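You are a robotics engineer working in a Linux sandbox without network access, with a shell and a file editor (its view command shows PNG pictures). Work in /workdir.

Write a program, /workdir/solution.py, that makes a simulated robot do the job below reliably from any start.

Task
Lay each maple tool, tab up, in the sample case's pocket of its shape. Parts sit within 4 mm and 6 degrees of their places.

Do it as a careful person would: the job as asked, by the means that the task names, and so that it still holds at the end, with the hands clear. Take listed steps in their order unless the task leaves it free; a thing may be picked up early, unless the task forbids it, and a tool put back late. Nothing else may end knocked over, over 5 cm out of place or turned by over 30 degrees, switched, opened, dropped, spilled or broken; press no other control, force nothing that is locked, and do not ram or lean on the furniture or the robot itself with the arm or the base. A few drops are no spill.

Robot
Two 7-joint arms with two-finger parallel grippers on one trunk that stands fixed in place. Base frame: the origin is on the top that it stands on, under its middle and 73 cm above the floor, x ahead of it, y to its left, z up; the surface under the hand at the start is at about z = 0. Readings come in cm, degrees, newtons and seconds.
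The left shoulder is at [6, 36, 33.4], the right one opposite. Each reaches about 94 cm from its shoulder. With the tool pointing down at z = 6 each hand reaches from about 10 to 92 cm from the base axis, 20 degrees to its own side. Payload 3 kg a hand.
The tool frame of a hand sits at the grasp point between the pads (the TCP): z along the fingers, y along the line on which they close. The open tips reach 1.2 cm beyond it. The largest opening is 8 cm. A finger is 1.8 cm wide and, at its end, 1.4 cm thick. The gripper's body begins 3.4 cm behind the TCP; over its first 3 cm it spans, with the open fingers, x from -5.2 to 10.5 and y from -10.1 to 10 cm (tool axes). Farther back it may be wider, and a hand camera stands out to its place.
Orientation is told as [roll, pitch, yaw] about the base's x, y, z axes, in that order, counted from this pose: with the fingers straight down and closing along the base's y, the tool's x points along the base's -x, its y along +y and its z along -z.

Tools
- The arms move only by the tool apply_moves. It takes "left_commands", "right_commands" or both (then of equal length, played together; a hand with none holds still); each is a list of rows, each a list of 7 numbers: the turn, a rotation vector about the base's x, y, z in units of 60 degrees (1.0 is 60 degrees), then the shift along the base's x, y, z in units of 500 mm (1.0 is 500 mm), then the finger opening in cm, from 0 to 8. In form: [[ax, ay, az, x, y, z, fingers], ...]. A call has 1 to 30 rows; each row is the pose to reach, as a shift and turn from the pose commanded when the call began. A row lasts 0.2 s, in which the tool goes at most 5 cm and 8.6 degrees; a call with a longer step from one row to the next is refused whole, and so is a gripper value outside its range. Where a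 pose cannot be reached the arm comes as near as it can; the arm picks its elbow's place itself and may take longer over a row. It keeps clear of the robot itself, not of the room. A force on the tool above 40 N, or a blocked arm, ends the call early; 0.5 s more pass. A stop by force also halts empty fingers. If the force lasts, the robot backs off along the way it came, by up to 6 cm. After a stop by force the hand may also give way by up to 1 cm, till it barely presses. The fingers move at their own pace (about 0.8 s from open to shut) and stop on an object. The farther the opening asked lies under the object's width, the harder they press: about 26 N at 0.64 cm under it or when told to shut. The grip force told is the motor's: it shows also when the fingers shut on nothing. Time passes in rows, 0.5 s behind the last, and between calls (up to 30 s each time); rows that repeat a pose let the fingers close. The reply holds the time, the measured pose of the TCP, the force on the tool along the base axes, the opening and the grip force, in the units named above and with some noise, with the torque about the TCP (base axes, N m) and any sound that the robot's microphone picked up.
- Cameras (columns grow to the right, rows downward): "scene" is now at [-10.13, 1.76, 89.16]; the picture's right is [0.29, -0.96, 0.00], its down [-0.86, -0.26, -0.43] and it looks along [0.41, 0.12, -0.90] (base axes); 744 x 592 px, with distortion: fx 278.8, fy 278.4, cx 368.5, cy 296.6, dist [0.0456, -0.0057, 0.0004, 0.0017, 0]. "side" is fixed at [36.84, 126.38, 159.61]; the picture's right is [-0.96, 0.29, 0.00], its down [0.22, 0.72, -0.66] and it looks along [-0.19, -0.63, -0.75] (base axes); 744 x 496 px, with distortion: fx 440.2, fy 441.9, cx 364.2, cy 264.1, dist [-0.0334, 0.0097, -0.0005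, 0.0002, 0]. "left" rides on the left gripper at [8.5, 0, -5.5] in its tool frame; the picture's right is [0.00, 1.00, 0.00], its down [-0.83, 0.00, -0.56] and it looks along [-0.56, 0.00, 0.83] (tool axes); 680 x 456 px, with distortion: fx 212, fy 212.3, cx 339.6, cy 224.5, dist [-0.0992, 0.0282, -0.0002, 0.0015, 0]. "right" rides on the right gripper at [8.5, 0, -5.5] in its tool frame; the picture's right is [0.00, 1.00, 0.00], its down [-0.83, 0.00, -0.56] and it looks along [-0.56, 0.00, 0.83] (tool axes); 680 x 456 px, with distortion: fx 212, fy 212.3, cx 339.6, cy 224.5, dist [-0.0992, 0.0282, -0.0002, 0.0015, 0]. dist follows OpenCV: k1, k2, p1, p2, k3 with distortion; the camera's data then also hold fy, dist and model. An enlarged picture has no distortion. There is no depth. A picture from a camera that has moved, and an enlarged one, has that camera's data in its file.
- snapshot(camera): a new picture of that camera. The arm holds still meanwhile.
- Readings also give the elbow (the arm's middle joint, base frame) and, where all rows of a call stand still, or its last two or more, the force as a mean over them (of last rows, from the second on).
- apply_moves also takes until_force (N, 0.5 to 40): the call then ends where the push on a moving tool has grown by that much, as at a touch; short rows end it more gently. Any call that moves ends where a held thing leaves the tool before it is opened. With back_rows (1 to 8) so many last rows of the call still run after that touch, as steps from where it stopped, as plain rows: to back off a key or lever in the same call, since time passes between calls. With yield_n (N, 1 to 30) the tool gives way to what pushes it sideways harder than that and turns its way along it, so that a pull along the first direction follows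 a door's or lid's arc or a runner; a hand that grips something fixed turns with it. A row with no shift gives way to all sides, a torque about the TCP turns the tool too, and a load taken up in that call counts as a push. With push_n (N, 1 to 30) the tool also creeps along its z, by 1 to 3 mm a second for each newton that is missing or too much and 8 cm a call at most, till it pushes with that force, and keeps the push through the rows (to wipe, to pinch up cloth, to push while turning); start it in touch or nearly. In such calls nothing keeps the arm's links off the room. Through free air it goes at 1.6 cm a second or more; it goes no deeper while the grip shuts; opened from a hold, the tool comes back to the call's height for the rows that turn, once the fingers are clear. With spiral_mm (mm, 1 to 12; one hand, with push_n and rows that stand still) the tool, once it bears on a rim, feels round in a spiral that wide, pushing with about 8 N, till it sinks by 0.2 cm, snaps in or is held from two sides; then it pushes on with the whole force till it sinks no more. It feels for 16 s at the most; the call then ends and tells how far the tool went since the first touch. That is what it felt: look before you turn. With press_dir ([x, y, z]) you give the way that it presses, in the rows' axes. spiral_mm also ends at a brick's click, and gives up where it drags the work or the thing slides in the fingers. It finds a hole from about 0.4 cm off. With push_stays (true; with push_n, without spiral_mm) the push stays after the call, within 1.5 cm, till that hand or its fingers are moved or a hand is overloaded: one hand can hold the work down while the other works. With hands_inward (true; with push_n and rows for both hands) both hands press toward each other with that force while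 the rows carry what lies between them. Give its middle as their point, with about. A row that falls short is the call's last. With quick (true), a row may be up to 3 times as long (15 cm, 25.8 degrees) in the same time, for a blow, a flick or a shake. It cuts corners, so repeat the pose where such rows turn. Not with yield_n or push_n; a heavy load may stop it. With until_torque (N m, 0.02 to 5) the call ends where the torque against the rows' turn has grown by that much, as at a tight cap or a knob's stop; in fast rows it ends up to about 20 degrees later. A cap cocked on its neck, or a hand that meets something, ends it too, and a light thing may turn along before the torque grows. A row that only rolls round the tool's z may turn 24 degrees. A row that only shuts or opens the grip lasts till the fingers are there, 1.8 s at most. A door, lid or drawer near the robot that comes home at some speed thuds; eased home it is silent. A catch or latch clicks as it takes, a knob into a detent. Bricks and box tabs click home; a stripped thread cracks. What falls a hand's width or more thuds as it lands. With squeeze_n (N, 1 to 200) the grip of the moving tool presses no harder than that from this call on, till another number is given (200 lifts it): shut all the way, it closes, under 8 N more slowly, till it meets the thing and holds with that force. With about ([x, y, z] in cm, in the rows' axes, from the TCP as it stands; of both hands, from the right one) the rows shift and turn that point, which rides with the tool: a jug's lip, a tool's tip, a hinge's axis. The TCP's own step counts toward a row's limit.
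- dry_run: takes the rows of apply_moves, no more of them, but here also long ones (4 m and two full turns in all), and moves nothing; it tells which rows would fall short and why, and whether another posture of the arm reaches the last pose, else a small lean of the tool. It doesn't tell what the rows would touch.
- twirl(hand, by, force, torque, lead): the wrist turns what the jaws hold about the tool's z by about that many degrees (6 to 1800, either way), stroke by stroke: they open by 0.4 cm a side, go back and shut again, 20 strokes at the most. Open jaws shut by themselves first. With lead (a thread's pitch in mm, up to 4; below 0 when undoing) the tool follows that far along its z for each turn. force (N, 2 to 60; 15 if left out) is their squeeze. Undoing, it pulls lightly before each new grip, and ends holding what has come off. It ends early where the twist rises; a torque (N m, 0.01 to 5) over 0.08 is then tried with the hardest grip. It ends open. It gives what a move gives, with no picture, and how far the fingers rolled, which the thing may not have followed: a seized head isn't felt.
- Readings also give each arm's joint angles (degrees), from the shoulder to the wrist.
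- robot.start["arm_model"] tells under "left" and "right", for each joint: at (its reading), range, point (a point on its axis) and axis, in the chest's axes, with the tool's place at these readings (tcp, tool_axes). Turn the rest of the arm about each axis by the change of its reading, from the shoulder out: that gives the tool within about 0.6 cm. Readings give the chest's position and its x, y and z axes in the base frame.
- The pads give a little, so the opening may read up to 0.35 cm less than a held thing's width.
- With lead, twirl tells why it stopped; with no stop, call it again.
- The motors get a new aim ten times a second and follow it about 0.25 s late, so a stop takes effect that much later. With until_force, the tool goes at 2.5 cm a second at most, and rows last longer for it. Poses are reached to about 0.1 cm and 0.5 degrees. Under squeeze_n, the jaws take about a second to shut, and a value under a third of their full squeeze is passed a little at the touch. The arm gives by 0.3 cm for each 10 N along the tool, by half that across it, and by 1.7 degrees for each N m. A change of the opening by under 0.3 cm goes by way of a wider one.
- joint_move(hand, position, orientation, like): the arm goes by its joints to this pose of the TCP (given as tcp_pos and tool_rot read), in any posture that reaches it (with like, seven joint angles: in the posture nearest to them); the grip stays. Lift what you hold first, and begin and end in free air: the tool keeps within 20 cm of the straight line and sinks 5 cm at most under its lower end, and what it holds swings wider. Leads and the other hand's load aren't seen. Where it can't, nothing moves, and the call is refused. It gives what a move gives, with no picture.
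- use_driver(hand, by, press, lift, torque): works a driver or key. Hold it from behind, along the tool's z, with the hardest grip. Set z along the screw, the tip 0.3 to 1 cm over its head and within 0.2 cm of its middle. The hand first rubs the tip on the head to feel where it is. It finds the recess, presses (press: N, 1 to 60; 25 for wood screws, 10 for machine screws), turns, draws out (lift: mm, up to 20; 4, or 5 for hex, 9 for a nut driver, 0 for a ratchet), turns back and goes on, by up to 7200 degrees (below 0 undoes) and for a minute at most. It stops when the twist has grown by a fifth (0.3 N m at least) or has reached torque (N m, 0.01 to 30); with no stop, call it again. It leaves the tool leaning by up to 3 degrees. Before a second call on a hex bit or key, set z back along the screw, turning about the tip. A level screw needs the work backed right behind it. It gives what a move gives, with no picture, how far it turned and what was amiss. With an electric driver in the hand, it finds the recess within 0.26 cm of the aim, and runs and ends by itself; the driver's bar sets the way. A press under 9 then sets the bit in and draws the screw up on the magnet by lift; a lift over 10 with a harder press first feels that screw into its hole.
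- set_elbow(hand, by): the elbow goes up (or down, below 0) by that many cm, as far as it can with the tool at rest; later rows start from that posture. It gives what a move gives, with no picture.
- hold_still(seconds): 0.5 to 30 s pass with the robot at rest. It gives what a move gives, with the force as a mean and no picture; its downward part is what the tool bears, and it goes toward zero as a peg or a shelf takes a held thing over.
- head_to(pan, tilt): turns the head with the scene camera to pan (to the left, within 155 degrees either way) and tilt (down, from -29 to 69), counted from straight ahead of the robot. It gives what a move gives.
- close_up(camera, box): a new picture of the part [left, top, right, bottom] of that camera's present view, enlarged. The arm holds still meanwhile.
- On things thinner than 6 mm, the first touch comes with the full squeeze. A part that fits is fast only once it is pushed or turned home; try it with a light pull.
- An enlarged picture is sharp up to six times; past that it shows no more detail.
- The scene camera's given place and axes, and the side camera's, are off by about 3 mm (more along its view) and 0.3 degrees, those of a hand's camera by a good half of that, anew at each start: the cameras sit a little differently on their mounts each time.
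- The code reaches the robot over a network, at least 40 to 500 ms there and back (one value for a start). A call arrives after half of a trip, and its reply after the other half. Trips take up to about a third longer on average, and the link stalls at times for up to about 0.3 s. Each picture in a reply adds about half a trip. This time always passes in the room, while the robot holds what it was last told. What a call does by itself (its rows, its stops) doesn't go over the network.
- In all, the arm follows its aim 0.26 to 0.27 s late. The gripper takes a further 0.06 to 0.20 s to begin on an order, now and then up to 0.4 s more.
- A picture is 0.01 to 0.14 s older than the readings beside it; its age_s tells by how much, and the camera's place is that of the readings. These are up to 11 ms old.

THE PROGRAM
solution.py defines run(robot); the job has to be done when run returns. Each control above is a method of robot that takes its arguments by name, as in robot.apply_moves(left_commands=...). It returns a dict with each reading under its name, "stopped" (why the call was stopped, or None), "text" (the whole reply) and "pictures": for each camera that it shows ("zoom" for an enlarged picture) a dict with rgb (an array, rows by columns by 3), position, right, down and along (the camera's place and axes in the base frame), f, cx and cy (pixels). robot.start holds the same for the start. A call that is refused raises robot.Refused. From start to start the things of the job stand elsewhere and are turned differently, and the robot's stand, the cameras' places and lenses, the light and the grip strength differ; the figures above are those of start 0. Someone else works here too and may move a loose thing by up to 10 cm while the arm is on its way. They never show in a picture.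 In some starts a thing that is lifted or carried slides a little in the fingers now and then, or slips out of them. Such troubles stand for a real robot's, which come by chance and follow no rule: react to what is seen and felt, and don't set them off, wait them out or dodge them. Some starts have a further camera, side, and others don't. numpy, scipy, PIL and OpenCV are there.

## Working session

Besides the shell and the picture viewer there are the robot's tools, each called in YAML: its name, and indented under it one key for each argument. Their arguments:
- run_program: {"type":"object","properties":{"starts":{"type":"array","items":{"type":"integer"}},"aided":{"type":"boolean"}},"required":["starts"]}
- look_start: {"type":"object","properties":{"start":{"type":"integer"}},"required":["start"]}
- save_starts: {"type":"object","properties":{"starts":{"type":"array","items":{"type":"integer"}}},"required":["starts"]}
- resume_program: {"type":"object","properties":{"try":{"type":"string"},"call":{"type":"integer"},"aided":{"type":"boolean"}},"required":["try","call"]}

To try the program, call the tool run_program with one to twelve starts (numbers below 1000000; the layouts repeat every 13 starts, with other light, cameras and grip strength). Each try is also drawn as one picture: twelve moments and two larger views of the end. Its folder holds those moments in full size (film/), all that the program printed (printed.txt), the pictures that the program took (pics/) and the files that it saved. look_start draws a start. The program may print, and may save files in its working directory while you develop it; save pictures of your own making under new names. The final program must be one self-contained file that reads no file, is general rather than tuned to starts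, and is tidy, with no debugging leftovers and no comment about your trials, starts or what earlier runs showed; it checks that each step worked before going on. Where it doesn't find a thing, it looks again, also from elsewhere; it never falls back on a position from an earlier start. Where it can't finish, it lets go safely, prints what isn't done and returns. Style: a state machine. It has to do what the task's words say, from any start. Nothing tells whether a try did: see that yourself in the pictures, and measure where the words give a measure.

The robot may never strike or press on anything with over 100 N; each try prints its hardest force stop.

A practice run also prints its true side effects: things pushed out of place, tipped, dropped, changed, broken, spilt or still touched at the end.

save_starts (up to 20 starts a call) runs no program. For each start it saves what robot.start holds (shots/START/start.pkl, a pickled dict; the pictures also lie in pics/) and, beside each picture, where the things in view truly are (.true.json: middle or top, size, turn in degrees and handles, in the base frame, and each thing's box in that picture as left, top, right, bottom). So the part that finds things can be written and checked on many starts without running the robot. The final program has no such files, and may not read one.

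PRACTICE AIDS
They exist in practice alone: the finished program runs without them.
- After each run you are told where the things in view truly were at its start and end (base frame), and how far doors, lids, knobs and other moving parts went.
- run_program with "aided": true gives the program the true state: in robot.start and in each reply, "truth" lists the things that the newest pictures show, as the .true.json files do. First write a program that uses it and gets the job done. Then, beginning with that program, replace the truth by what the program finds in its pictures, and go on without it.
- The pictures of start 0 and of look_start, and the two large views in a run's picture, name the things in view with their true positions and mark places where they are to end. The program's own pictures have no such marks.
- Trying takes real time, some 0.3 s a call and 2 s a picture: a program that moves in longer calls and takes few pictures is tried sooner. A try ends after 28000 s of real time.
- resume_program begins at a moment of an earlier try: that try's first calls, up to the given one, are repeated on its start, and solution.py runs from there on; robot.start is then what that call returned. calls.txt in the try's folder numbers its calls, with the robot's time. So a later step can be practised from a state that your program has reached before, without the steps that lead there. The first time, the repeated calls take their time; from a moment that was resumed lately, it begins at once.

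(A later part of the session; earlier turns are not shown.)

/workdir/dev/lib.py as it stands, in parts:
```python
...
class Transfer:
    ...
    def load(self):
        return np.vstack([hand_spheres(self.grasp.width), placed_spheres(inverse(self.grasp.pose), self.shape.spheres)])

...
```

```bash
cd /workdir; head -5 runs/033_start60/calls.txt | cut -c1-250; for s in 60 61 62; do echo == $s; grep -n -i "left the" runs/033_start$s/calls.txt | cut -c1-250; done; python - <<'E'
import json,glob
f=sorted(glob.glob('/workdir/shots/*/pics/*scene.true.json')+glob.glob('/workdir/shots/*/*scene.true.json'))
print(f[:2])
d=json.load(open(f[0]))
L=d if isinstance(d,list) else d.get('things',d)
for t in (L if isinstance(L,list) else L.values()):
    s=json.dumps(t)
    if 'level' in s or 'try square' in s: print(s[:900])
E
```

```text
1 1.1 s apply_moves
2 3.3 s apply_moves
3 5.2 s joint_move
4 7.1 s joint_move
5 9.2 s joint_move
== 60
== 61
== 62
['/workdir/shots/0/pics/000_scene.true.json', '/workdir/shots/1/pics/000_scene.true.json']
{"name": "maple try square", "centre": [50.9, 47.0, 1.8], "size": [10.0, 5.4, 3.5], "yaw": 78.0, "tilt": 0, "foot_top_z": [0.0, 3.5], "box": [291, 220, 315, 241]}
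{"name": "maple pocket level", "centre": [43.0, 52.5, 1.8], "size": [7.6, 2.0, 3.5], "yaw": 70.0, "tilt": 0, "foot_top_z": [0.0, 3.5], "box": [275, 236, 293, 251]}
```

```bash
cd /workdir; for s in 60 61 62; do echo == $s; ls runs/033_start$s/pics/*.png | sed 's/.*\///' | tail -42 | tr '\n' ' '; echo; done; cat dev/sh.py; tail -100 runs/033_start60/calls.txt | tr '\n' ';' | sed 's/apply_moves/M/g'
```

```text
== 60
430_zoom.png 432_zoom.png 441_zoom.png 452_zoom.png 457_zoom.png 464_zoom.png 471_scene.png 472_zoom.png 473_zoom.png 474_scene.png 478_zoom.png 483_zoom.png 487_zoom.png 489_zoom.png 495_zoom.png 503_zoom.png 508_zoom.png 515_zoom.png 518_scene.png 519_zoom.png 520_zoom.png 521_scene.png 525_zoom.png 530_zoom.png 534_zoom.png 536_zoom.png 544_zoom.png 553_zoom.png 558_zoom.png 563_left.png 564_zoom.png 567_scene.png 568_zoom.png 569_zoom.png 570_scene.png 575_zoom.png 580_zoom.png 586_zoom.png 588_zoom.png 593_zoom.png 599_scene.png 600_zoom.png 
== 61
423_zoom.png 424_zoom.png 425_scene.png 429_zoom.png 434_zoom.png 438_zoom.png 440_zoom.png 445_zoom.png 455_zoom.png 460_zoom.png 467_zoom.png 472_scene.png 473_zoom.png 474_zoom.png 475_scene.png 483_zoom.png 488_zoom.png 492_zoom.png 494_zoom.png 501_zoom.png 506_zoom.png 511_zoom.png 516_left.png 517_zoom.png 518_zoom.png 519_zoom.png 523_scene.png 524_zoom.png 525_zoom.png 526_scene.png 527_zoom.png 528_zoom.png 531_zoom.png 534_zoom.png 537_zoom.png 547_zoom.png 552_zoom.png 556_zoom.png 558_zoom.png 563_zoom.png 567_scene.png 568_zoom.png 
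== 62
420_zoom.png 425_zoom.png 430_zoom.png 432_zoom.png 437_zoom.png 448_zoom.png 453_zoom.png 457_zoom.png 459_zoom.png 464_zoom.png 472_zoom.png 477_zoom.png 481_zoom.png 483_zoom.png 488_zoom.png 494_zoom.png 500_zoom.png 507_zoom.png 512_scene.png 513_zoom.png 514_zoom.png 515_scene.png 519_zoom.png 524_zoom.png 529_zoom.png 531_zoom.png 539_zoom.png 549_zoom.png 554_zoom.png 559_left.png 560_zoom.png 563_scene.png 564_zoom.png 565_zoom.png 566_scene.png 569_zoom.png 574_zoom.png 578_zoom.png 580_zoom.png 588_zoom.png 593_scene.png 594_zoom.png 
"""sheet of a run's pictures: python sh.py RUN n..."""
import sys,glob,cv2,numpy as np
ims=[]
for n in sys.argv[2:]:
    f=glob.glob(f'/workdir/runs/{sys.argv[1]}/pics/{int(n):03d}_*.png')[0];im=cv2.resize(cv2.imread(f),(600,402));cv2.putText(im,n,(5,24),0,.8,(0,255,255),2);ims.append(im)
while len(ims)%3: ims.append(ims[0]*0)
cv2.imwrite('/workdir/v/a.png',np.vstack([np.hstack(ims[i:i+3]) for i in range(0,len(ims),3)]))
449 825.4 s joint_move;450 828.3 s joint_move;451 830.5 s joint_move;452 832.8 s joint_move;453 833.0 s close_up;454 833.5 s dry_run;455 834.4 s M;456 836.2 s M;457 838.1 s M;458 838.4 s close_up;459 840.2 s M;460 844.6 s M;461 849.0 s M;462 854.3 s M;463 855.7 s M;464 857.3 s M;465 857.5 s close_up;466 859.9 s joint_move;467 862.9 s joint_move;468 863.1 s snapshot;469 863.5 s close_up;470 864.2 s close_up;471 864.7 s snapshot;472 868.2 s M;473 871.0 s joint_move;474 873.8 s joint_move;475 874.0 s close_up;476 874.5 s dry_run;477 875.4 s M;478 877.2 s M;479 878.8 s M;480 879.0 s close_up;481 880.8 s M;482 885.2 s M;483 889.6 s M;484 889.9 s close_up;485 892.1 s M;486 892.3 s close_up;487 893.5 s M;488 894.6 s M;489 895.6 s M;490 896.5 s M;491 899.5 s M;492 900.9 s M;493 902.6 s M;494 902.9 s close_up;495 906.2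 s M;496 908.1 s joint_move;497 910.3 s joint_move;498 913.1 s joint_move;499 915.1 s joint_move;500 917.0 s joint_move;501 919.0 s joint_move;502 919.2 s close_up;503 919.6 s dry_run;504 920.6 s M;505 922.4 s M;506 924.0 s M;507 924.2 s close_up;508 926.0 s M;509 930.4 s M;510 931.9 s M;511 934.3 s M;512 934.6 s snapshot;513 935.0 s close_up;514 938.0 s joint_move;515 940.8 s joint_move;516 941.0 s snapshot;517 941.4 s close_up;518 942.2 s close_up;519 942.6 s snapshot;520 946.0 s M;521 948.4 s joint_move;522 950.6 s joint_move;523 952.8 s joint_move;524 953.1 s close_up;525 953.5 s dry_run;526 954.5 s M;527 956.2 s M;528 957.8 s M;529 958.1 s close_up;530 959.9 s M;531 964.3 s M;532 968.4 s M;533 973.0 s M;534 977.4 s M;535 977.6 s close_up;536 979.8 s M;537 980.0 s close_up;538 981.2 s M;539 984.2 s M;540 985.5 s M;541 987.4 s M;542 987.6 s close_up;543 989.9 s joint_move;544 992.0 s joint_move;545 994.8 s joint_move;546 997.6 s joint_move;547 997.9 s snapshot;548 998.2 s close_up;
```

```bash
cd /workdir; cat src/50_plan.py | sed -n 1,260p
```

```text
# ---------------------------------------------------------------- planning grasps and carries

STANDOFF = 4.0
CARRY_HEIGHT = POCKET_FLOOR + TAB_TOP + 1.6
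HEADROOMS = (8, 30, None)  # how far a level carry may rise; None stands for a carry by the joints
UPRIGHT, GAIN = 15.0, 10.0  # the tilt that counts as none, and the least that a step of righting must take off
PICK_PLAY, RELEASE_PLAY = 1.8, 0.9


@dataclass(eq=False)
class Grasp:
    """How a tool is taken, in its own frame. The hand comes from `standoff` to `entry` with its jaws at `opening`;
    once they have shut to `width`, it is at `pose`. That differs from `entry` if they draw the tool into line."""
    pose: np.ndarray
    width: float
    cost: float
    entry: np.ndarray
    standoff: np.ndarray
    opening: float


def tab_sites(shape, slides=(0,)):
    """Places to grip the tab, across or from end to end: x, y, the hand's turn, the width, the height underneath."""
    (x, y, _), (length, thickness, _) = shape.tab, shape.tab_size
    return ([(x + slide * (length / 2 - 0.6), y, spin, thickness, BODY_HEIGHT) for slide in slides for spin in (0, 180)]
            + [(x, y, spin, length, BODY_HEIGHT) for spin in (90, 270)])


def body_sites(shape):
    """Places to grip the body, given like those of the tab."""
    sites = []
    for spin in (0, 90, 180, 270):
        axes = turn(z=spin)[:2, :2]
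        along, across = (along_outline(shape.outline, 0.1)[0] @ axes).T
        for middle in np.linspace(along.min() + 0.6, along.max() - 0.6, round(np.ptp(along) / 0.6)):
            strip = np.abs(along - middle) < 0.9
            low, high = across[strip].min(), across[strip].max()
            near, far = along[strip & (across < low + 0.12)], along[strip & (across > high - 0.12)]
            if high - low < 5.5 and min(near.max(), far.max()) - max(near.min(), far.min()) > 0.5:
                sites.append((*axes @ [middle, (low + high) / 2], spin, high - low, 0))
    return sites


def hand_poses(sites, lean, slack, skew=0, offset=0, roll=0):
    """Poses of a hand that leans about its closing line, with its tips `slack` higher than they could be."""
    x, y, spin, _, floor = np.transpose(sites)
    angle = np.radians(lean)
    height = floor + 0.25 + slack + 1.25 * np.cos(angle) + 0.85 * np.abs(np.sin(angle))
    return (shift(x, y, height) @ turn(z=spin + skew) @ FINGERS_DOWN @ shift(-(0.45 + slack) * np.sin(angle), offset)
            @ turn(x=roll) @ turn(y=lean))


def plain_grasps(shape):
    """Grasps of the tab that leave the tool as it lies."""
    options = []
    for site, lean, slack in itertools.product(tab_sites(shape), (0, 10, -10, 20, -20, 30, -30, 40, 50), (0, 0.7)):
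        pose, width = hand_poses(site, lean, slack), site[3]
        cost = abs(lean) / 12 + 2.5 * slack + 3 * (width > TAB_THICKNESS)
        options.append(Grasp(pose, width, cost, pose, raised(pose, STANDOFF), width + PICK_PLAY))
    return options


def pinches(shape, rng, count):
    """Frames drawn at random midway between two parallel faces of the tool, with y across these, and the widths.

    A third each are on the tab, between the sides of the body, and between the top and the underside."""
    x, y, spin, across, _ = rng.choice(tab_sites(shape), count).T
    slides = rng.uniform(-0.5, 0.5, (2, count)) * [shape.tab_size[:2].prod() / across - 0.5, np.full(count, 1.5)]
    tab = shift(x, y, shape.tab[2] + slides[1]) @ turn(z=spin) @ shift(slides[0])
    x, y, spin, wide, _ = rng.choice(body_sites(shape), count).T
    sides = shift(x, y, rng.uniform(0.25, BODY_HEIGHT - 0.25, count)) @ turn(z=spin)
    points = rng.choice(shape.plan, count)
    thick = np.where((np.abs(points - shape.tab[:2]) < shape.tab_size[:2] / 2).all(1), TAB_TOP, BODY_HEIGHT)
    faces = shift(*points.T, thick / 2) @ turn(x=rng.choice([-90, 90], count))
    return np.concatenate([tab, sides, faces]), np.r_[across, wide, thick]


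def stray_grasps(shape, pose, space, rng):
    """Grasps of a tool that lies in any way: the best one found for each way to turn the hand."""
    frames, width = pinches(shape, rng, 12000)
    lean, side, depth, steepness = rng.uniform([0, -0.6, -0.4, 0], [360, 0.6, 0.8, 1], (len(width), 4)).T
    skew, frames, up = rng.choice([0, 0, 0, 12, -12, 25, -25], len(width)), frames @ turn(y=lean), pose[2, :3]
    axes, opening = frames @ turn(x=skew), np.minimum(width + PICK_PLAY + np.abs(skew) / 25, 8)
    way = unit((steepness[:, None] * (up @ axes[:, :3, :3] + UP) - UP) * [1, 0, 1])
    rising, (_, closing, fingers) = (way * (up @ axes[:, :3, :3])).sum(1), (up @ axes[:, :3, :3]).T
    rows, radii = np.flatnonzero((rising > 0.4) & (fingers < -0.15) & (np.abs(closing) < 0.75)), hand_spheres(0)[:, 3]

    def measured(poses, jaws, gaps, part=np.s_[:]):
        return np.concatenate([gaps(place(poses[some], hand_spheres(jaws[some])[:, part, :3]), radii[part])
                               for some in np.array_split(rows, len(rows) // 200 + 1)])

    offset = np.c_[side, 0 * side, -depth]
    room = measured(pose @ axes @ shift(*offset.T), opening, space.room_clearance, np.s_[-2 * len(FINGER_SPHERES):])
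    offset[rows] += way[rows] * (np.maximum(0.22 - room, 0) / rising[rows])[:, None]
    held, entry = frames @ shift(*offset.T), axes @ shift(*offset.T)
    rows = rows[(np.abs(offset[rows]) < [0.75, 1, 1]).all(1)]
    rows = rows[measured(pose @ entry, opening, space.spheres_clearance) > 0.2]
    for poses, jaws in ((held, width + 0.6), (entry, opening), (entry @ shift(*1.3 * way.T), opening)):
        rows = rows[measured(poses, jaws, lambda *hand: least_gaps(*hand, shape.skin, 1.0)) > 0.1]
    cost = (5 + 4 * fingers + np.abs(skew) / 5 + 3 * (offset ** 2).sum(1)
            + np.linalg.norm(frames[:, :3, 3] - shape.balance, axis=1) / 2)
    rows = rows[np.argsort(cost[rows])]
    kinds = np.c_[np.round(closing[rows] * 3), np.round(held[rows, :3, 1]), lean[rows] // 10]
    return [Grasp(held[i], width[i], cost[i], entry[i], entry[i] @ shift(*STANDOFF * way[i]), opening[i])
            for i in rows[np.sort(np.unique(kinds, axis=0, return_index=True)[1])]]


def set_downs(shape, pose, grasps):
    """Ways to set a tool down no more tilted than it is, the best first: its pose, the pose that it topples into,
    and the grasps with which the hand stays off the table and out of its way as it topples."""
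    def off_the_table(target, grasp):
        spheres = placed_spheres(target @ grasp.pose, hand_spheres(grasp.width + RELEASE_PLAY))
        return (spheres[:, 2] > spheres[:, 3]).all()

    axis, found = unit(np.cross(pose[2, :3], UP) + [1e-3, 0, 0]), []
    as_it_is = [min(slant(pose), 155)] if slant(pose) > UPRIGHT else []
    for tilt in [tilt for tilt in (0, 15, 30, 45, 60, 90) if tilt < max(slant(pose) - 15, 1)] + as_it_is:
        target = shape.grounded(turn(*tilt * axis))
        rest = shape.resting(target)
        gentle = tilt in as_it_is or abs(slant(rest) - tilt) < 20
        fit = [grasp for grasp in grasps
               if (gentle or abs((target @ grasp.pose)[2, 1]) < 0.2) and off_the_table(target, grasp)]
        found += [(target, rest, fit)] if fit else []
    return sorted(found, key=lambda way: (round(slant(way[1]) / GAIN), abs(slant(way[1]) - slant(way[0]))))


def in_pocket(target):
    return slant(target) < 1 and target[2, 3] > 1


def hover_height(target):
    """How far over its place a tool is brought before it is lowered."""
    return CARRY_HEIGHT - target[2, 3] if in_pocket(target) else STANDOFF


def strain(joints):
    """How awkward postures are."""
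    spare = np.minimum(joints - JOINT_LOW, JOINT_HIGH - joints)
    twisted = np.abs(joints[..., 2]) / 60 + np.abs(joints[..., 4]) / 120
    return np.maximum(20 - spare, 0).sum(-1) / 12 + twisted + np.maximum(joints[..., 3] - 163, 0) / 2


def can_lower(space, joints, uppers, poses, hand):
    """Which postures, with the hand at the upper poses, can take it straight on to the poses."""
    trails, good = space.arm.follow(joints, [poses + (uppers - poses) * share for share in (0.6, 0.25, 0)])
    if good.any():
        stages = trails[good][:, [0, 1, 3]].reshape(-1, 7)
        good[good] = np.minimum(space.clearance(stages, hand), space.link_room(stages)).reshape(-1, 3).min(1) > 0
    return good


def reach_options(space, grasps, uppers, poses, play, rng=None):
    """For the hand and each grasp: postures at its upper pose from which the hand can go on to its pose.

    With `rng`, contorted postures are tried."""
    found, widths = {}, np.array([grasp.width for grasp in grasps]).round(1)
    for width in np.unique(widths):
        spheres, free = hand_spheres(width + play), np.flatnonzero(widths == width)
        free = free[np.minimum(*(space.hand_clearance(ends[free], spheres) for ends in (uppers, poses))) > 0]
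        joints, owners = space.arm.postures(uppers[free], rng)
        good = can_lower(space, joints, uppers[free[owners]], poses[free[owners]], spheres)
        for index in np.argsort(strain(joints)):
            if good[index]:
                known = found.setdefault((space.arm.hand, grasps[free[owners[index]]]), [])
                if all(np.abs(joints[index] - posture).max() > 20 for posture in known):
                    known.append(joints[index])
    return found


def merged(reaches):
    return {key: postures for reach in reaches for key, postures in reach.items()}


def level_paths(start, end, headroom, rng, count=120, steps=36):
    """Hand paths, the cheapest first, along which the load turns about the vertical only, apart from any tilt
    that it has to lose. Each rises to the carrying height and passes one further point."""
    spin = Rotation.from_matrix(end[:3, :3] @ start[:3, :3].T)
    yaw = (np.degrees(2 * np.arctan2(*spin.as_quat()[2:])) + 180) % 360 - 180
    tilt = (Rotation.from_rotvec(-yaw * UP, degrees=True) * spin).as_rotvec()
    first, last = start[:3, 3], end[:3, 3]
    paths, costs = [], []
    for index in range(count):
        wide = 0.0 if index < 2 else rng.uniform(0.2, 1)
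        level = max(first[2], last[2]) + wide * rng.choice([0, headroom, headroom]) * rng.random()
        sweep = yaw - 360 * np.sign(yaw) * (index % 2)
        lifted = np.r_[first[:2] + wide * rng.normal(size=2) * rng.choice([0, 10]), level]
        middle = np.r_[(first[:2] + last[:2]) / 2 + wide * rng.normal(size=2) * 16, level]
        keys = np.c_[[first, lifted, middle, np.r_[last[:2], level], last],
                     [0, 0, 0.5 + wide * rng.uniform(-0.5, 0.5), 1, 1]]
        legs = np.linalg.norm(np.diff(keys, axis=0) * [1, 1, 1, sweep / 3], axis=1) + 1e-6
        marks = np.linspace(0, legs.sum(), steps + 1)[1:]
        samples = np.transpose([np.interp(marks, np.r_[0, legs.cumsum()], column) for column in keys.T])
        turned = Rotation.from_rotvec(samples[:, 3:] * sweep * UP, degrees=True) * Rotation.from_rotvec(
            samples[:, 3:] * tilt)
        poses = np.tile(np.eye(4), (steps, 1, 1))
        poses[:, :3, :3], poses[:, :3, 3] = turned.as_matrix() @ start[:3, :3], samples[:, :3]
        paths.append(poses)
        costs.append(legs.sum() + 2 * level)
    return np.array(paths)[np.argsort(costs)]


def level_carry(space, joints, end, put, headroom, loaded, hand, rng):
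    """A free, level path from this posture to `end`, from where the hand can be lowered to `put`; or None."""
    start = space.arm.tcp(joints)
    paths = level_paths(start, end, headroom, rng)
    away = np.linalg.norm(paths[:, :, None, :3, 3] - [start[:3, 3], end[:3, 3]], axis=-1).min(-1)
    needed = np.clip(0.15 * (away - 2), 0, 0.8)
    for chunk in np.array_split(np.arange(len(paths)), [6, 50]):
        trails, good = space.arm.follow(np.tile(joints, (len(chunk), 1)), paths[chunk].swapaxes(0, 1))
        good[good] = can_lower(space, trails[good, -1], end, put, hand)
        for index, trail in zip(chunk[good], trails[good]):
            if all((space.clearance(trail[1:][part], loaded) > needed[index][part]).all()
                   for part in (np.s_[2::6], np.s_[:])):
                return paths[index]
    return None


class TightSpot:
    """Breeds a grasp for a tool that lies where the hand barely fits.

    The genes are the site, the lean, the skew, the sideways offset, the roll, the slack, and the way and length of
    the approach. A row of stock holds them, and then the arm's joint angles at the standoff."""

    LOW, HIGH = np.array([0, -40, -32, -1, -1, 0, -0.5, 2]), np.array([1, 75, 32, 1, 1, 1, 1, STANDOFF])
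    ROOM_ENOUGH, ROOM_NEEDED, HOPELESS = 0.9, -0.6, -1.2  # beyond the usual margins

    def __init__(self, space, shape, pose, rng):
        self.space, self.pose, self.rng, self.shape = space, pose, rng, shape
        tab, body = tab_sites(shape, (-1, -0.5, 0, 0.5, 1)), body_sites(shape)
        sites = tab * (len(body) // len(tab) + 1) + body
        self.sites = np.array(sorted(sites, key=lambda site: (site[4], site[2], site)))

    def grasps(self, genes):
        """One Grasp whose fields are stacks, with a row for each row of genes."""
        choice, lean, skew, offset, roll, slack, way, length = genes.T[:8]
        sites = self.sites[(choice * 0.9999 * len(self.sites)).astype(int)]
        width, on_tab = sites[:, 3], sites[:, 4] > 0
        span = (width + 1.8 * np.abs(np.sin(np.radians(skew)))) / np.cos(np.radians(skew)) + 1.3
        offset = offset * np.maximum(8 - span, 0) / np.where(width > TAB_THICKNESS, 2, 10)
        opening, slack = np.minimum(span + 2 * np.abs(offset), 8), slack * np.where(on_tab, 0.9, 0.65)
        roll = roll * np.degrees(np.arcsin(slack / (opening / 2 + 1)))
        entry = hand_poses(sites, lean, slack, skew, offset, roll)
        standoff = entry @ turn(y=-way * lean) @ shift(z=-length) @ turn(y=way * lean)
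        cost = (np.abs(lean) / 12 + np.abs(skew) / 6 + np.abs(offset) + np.abs(roll) / 3 + 2.5 * slack
                + 3 * (width > TAB_THICKNESS) + 10 * (span > 8) + STANDOFF - length)
        return Grasp(hand_poses(sites, lean, slack), width, cost, entry, standoff, opening)

    def hand_room(self, grasps):
        """Clearance of the hand from the tool and its surroundings, and of the tool once it is drawn into line."""
        hand, radii = hand_spheres(grasps.opening), radii_of(hand_spheres(0))
        halfway = (grasps.entry * 3 + grasps.standoff) / 4
        own = np.minimum(*(least_gaps(place(poses, hand[..., :3]), radii, self.shape.skin)
                           for poses in (grasps.entry, halfway)))
        drawn = place(self.pose @ grasps.entry @ inverse(grasps.pose), self.shape.spheres[:, :3])
        drawn[..., 2] = np.maximum(drawn[..., 2], self.pose[2, 3] + 1.5)
        room = self.space.room_clearance(drawn, np.full(drawn.shape[1], 0.1))
        hand[:, -2 * len(FINGER_SPHERES):, 2] -= 0.4
        around = [self.space.hand_clearance(self.pose @ poses, hand) for poses in (grasps.entry, grasps.standoff)]
```

```bash
cd /workdir/dev; python - <<'E'
import glob,cv2,numpy as np
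ims=[]
for run,ns in (('033_start60',(553,558,563)),('033_start61',(506,511,516)),('033_start62',(549,554,559))):
    for n in ns:
        f=glob.glob(f'/workdir/runs/{run}/pics/{n:03d}_*.png')[0];im=cv2.resize(cv2.imread(f),(520,348));cv2.putText(im,run[-2:]+':'+str(n),(5,24),0,.8,(0,255,255),2);ims.append(im)
cv2.imwrite('/workdir/v/a.png',np.vstack([np.hstack(ims[i:i+3]) for i in range(0,len(ims),3)]))
E
grep -h -E "STATE grasp|left the tool" /workdir/runs/0{14,15,24,26,27,31,32}_start*/log.txt >/dev/null; for f in /workdir/runs/0{14,15,24,26,27,31,32}_start*/log.txt; do awk -v f=$(basename $(dirname $f)) '/STATE grasp/{n++; name=$4" "$5} /SETBACK.*left the tool/{printf "%s grasp#%d %s; ", f, n, name; c++} END{if(c) print "of", n}' $f; done
```

```text
014_start14 grasp#4 mallet ; 014_start14 grasp#5 mallet ; 014_start14 grasp#11 tape measure; of 19
014_start18 grasp#1 stubby driver; 014_start18 grasp#15 angle key; of 16
015_start14 grasp#3 mallet ; 015_start14 grasp#11 pliers ; 015_start14 grasp#12 pliers ; of 21
015_start18 grasp#2 mallet ; 015_start18 grasp#4 mallet ; of 18
024_start8 grasp#20 plumb bob; of 37
026_start31 grasp#11 dusting brush; of 14
026_start36 grasp#10 ring spanner; 026_start36 grasp#19 dusting brush; 026_start36 grasp#20 dusting brush; of 25
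027_start49 grasp#10 magnifier ; of 18
031_start48 grasp#13 pocket level; 031_start48 grasp#15 angle key; of 17
032_start57 grasp#1 stubby driver; 032_start57 grasp#14 dusting brush; 032_start57 grasp#17 pocket level; of 20
```

View /workdir/v/a.png

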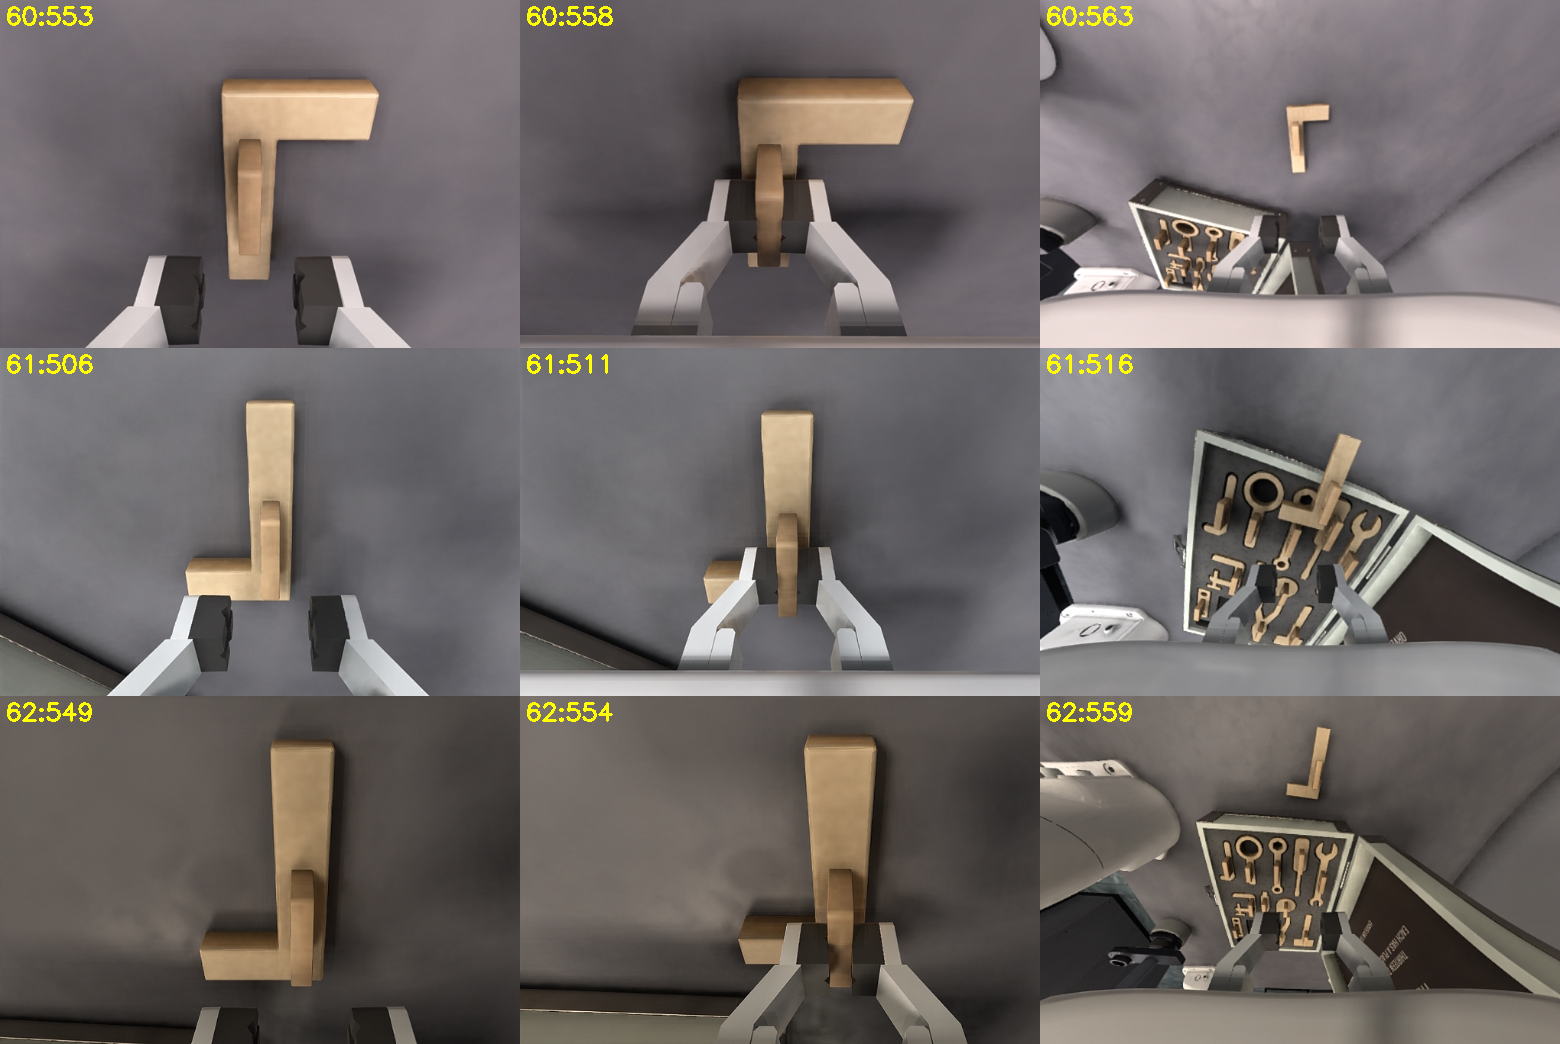

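```bash
cd /workdir/dev; python - <<'E'
import glob,cv2,numpy as np
ims=[]
for run in ('033_start58','033_start59','033_start60','033_start61','033_start62','033_start63'):
    f=sorted(glob.glob(f'/workdir/runs/{run}/pics/*_zoom.png'))[-1];im=cv2.imread(f);im=cv2.resize(im,(600,int(600*im.shape[0]/im.shape[1])))[:470];cv2.putText(im,run[-2:],(5,24),0,.8,(0,255,255),2);ims.append(im)
h=min(i.shape[0] for i in ims);ims=[i[:h] for i in ims]
cv2.imwrite('/workdir/v/a.png',np.vstack([np.hstack(ims[i:i+3]) for i in range(0,len(ims),3)]))
E
python - <<'E'
import glob,cv2,numpy as np
ims=[]
for n in (452,457,464,478,483,487,489,495):
    f=glob.glob(f'/workdir/runs/033_start60/pics/{n:03d}_*.png')[0];im=cv2.resize(cv2.imread(f),(450,302));cv2.putText(im,str(n),(5,24),0,.8,(0,255,255),2);ims.append(im)
cv2.imwrite('/workdir/v/b.png',np.vstack([np.hstack(ims[i:i+4]) for i in range(0,len(ims),4)]))
E
grep -n "reversible" /workdir/src/*.py
```

```text
/workdir/src/10_shapes.py:48:    def __init__(self, name, pocket, tab, outline, holes=(), reversible=False):
/workdir/src/10_shapes.py:50:        self.seats = [shift(*np.divide(pocket, 10), POCKET_FLOOR) @ turn(z=spin) for spin in (0, 180)[:1 + reversible]]
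/workdir/src/10_shapes.py:153:          [ring(-27.5, 5.5, 12), ring(27.5, 5.5, 12)], reversible=True),
```

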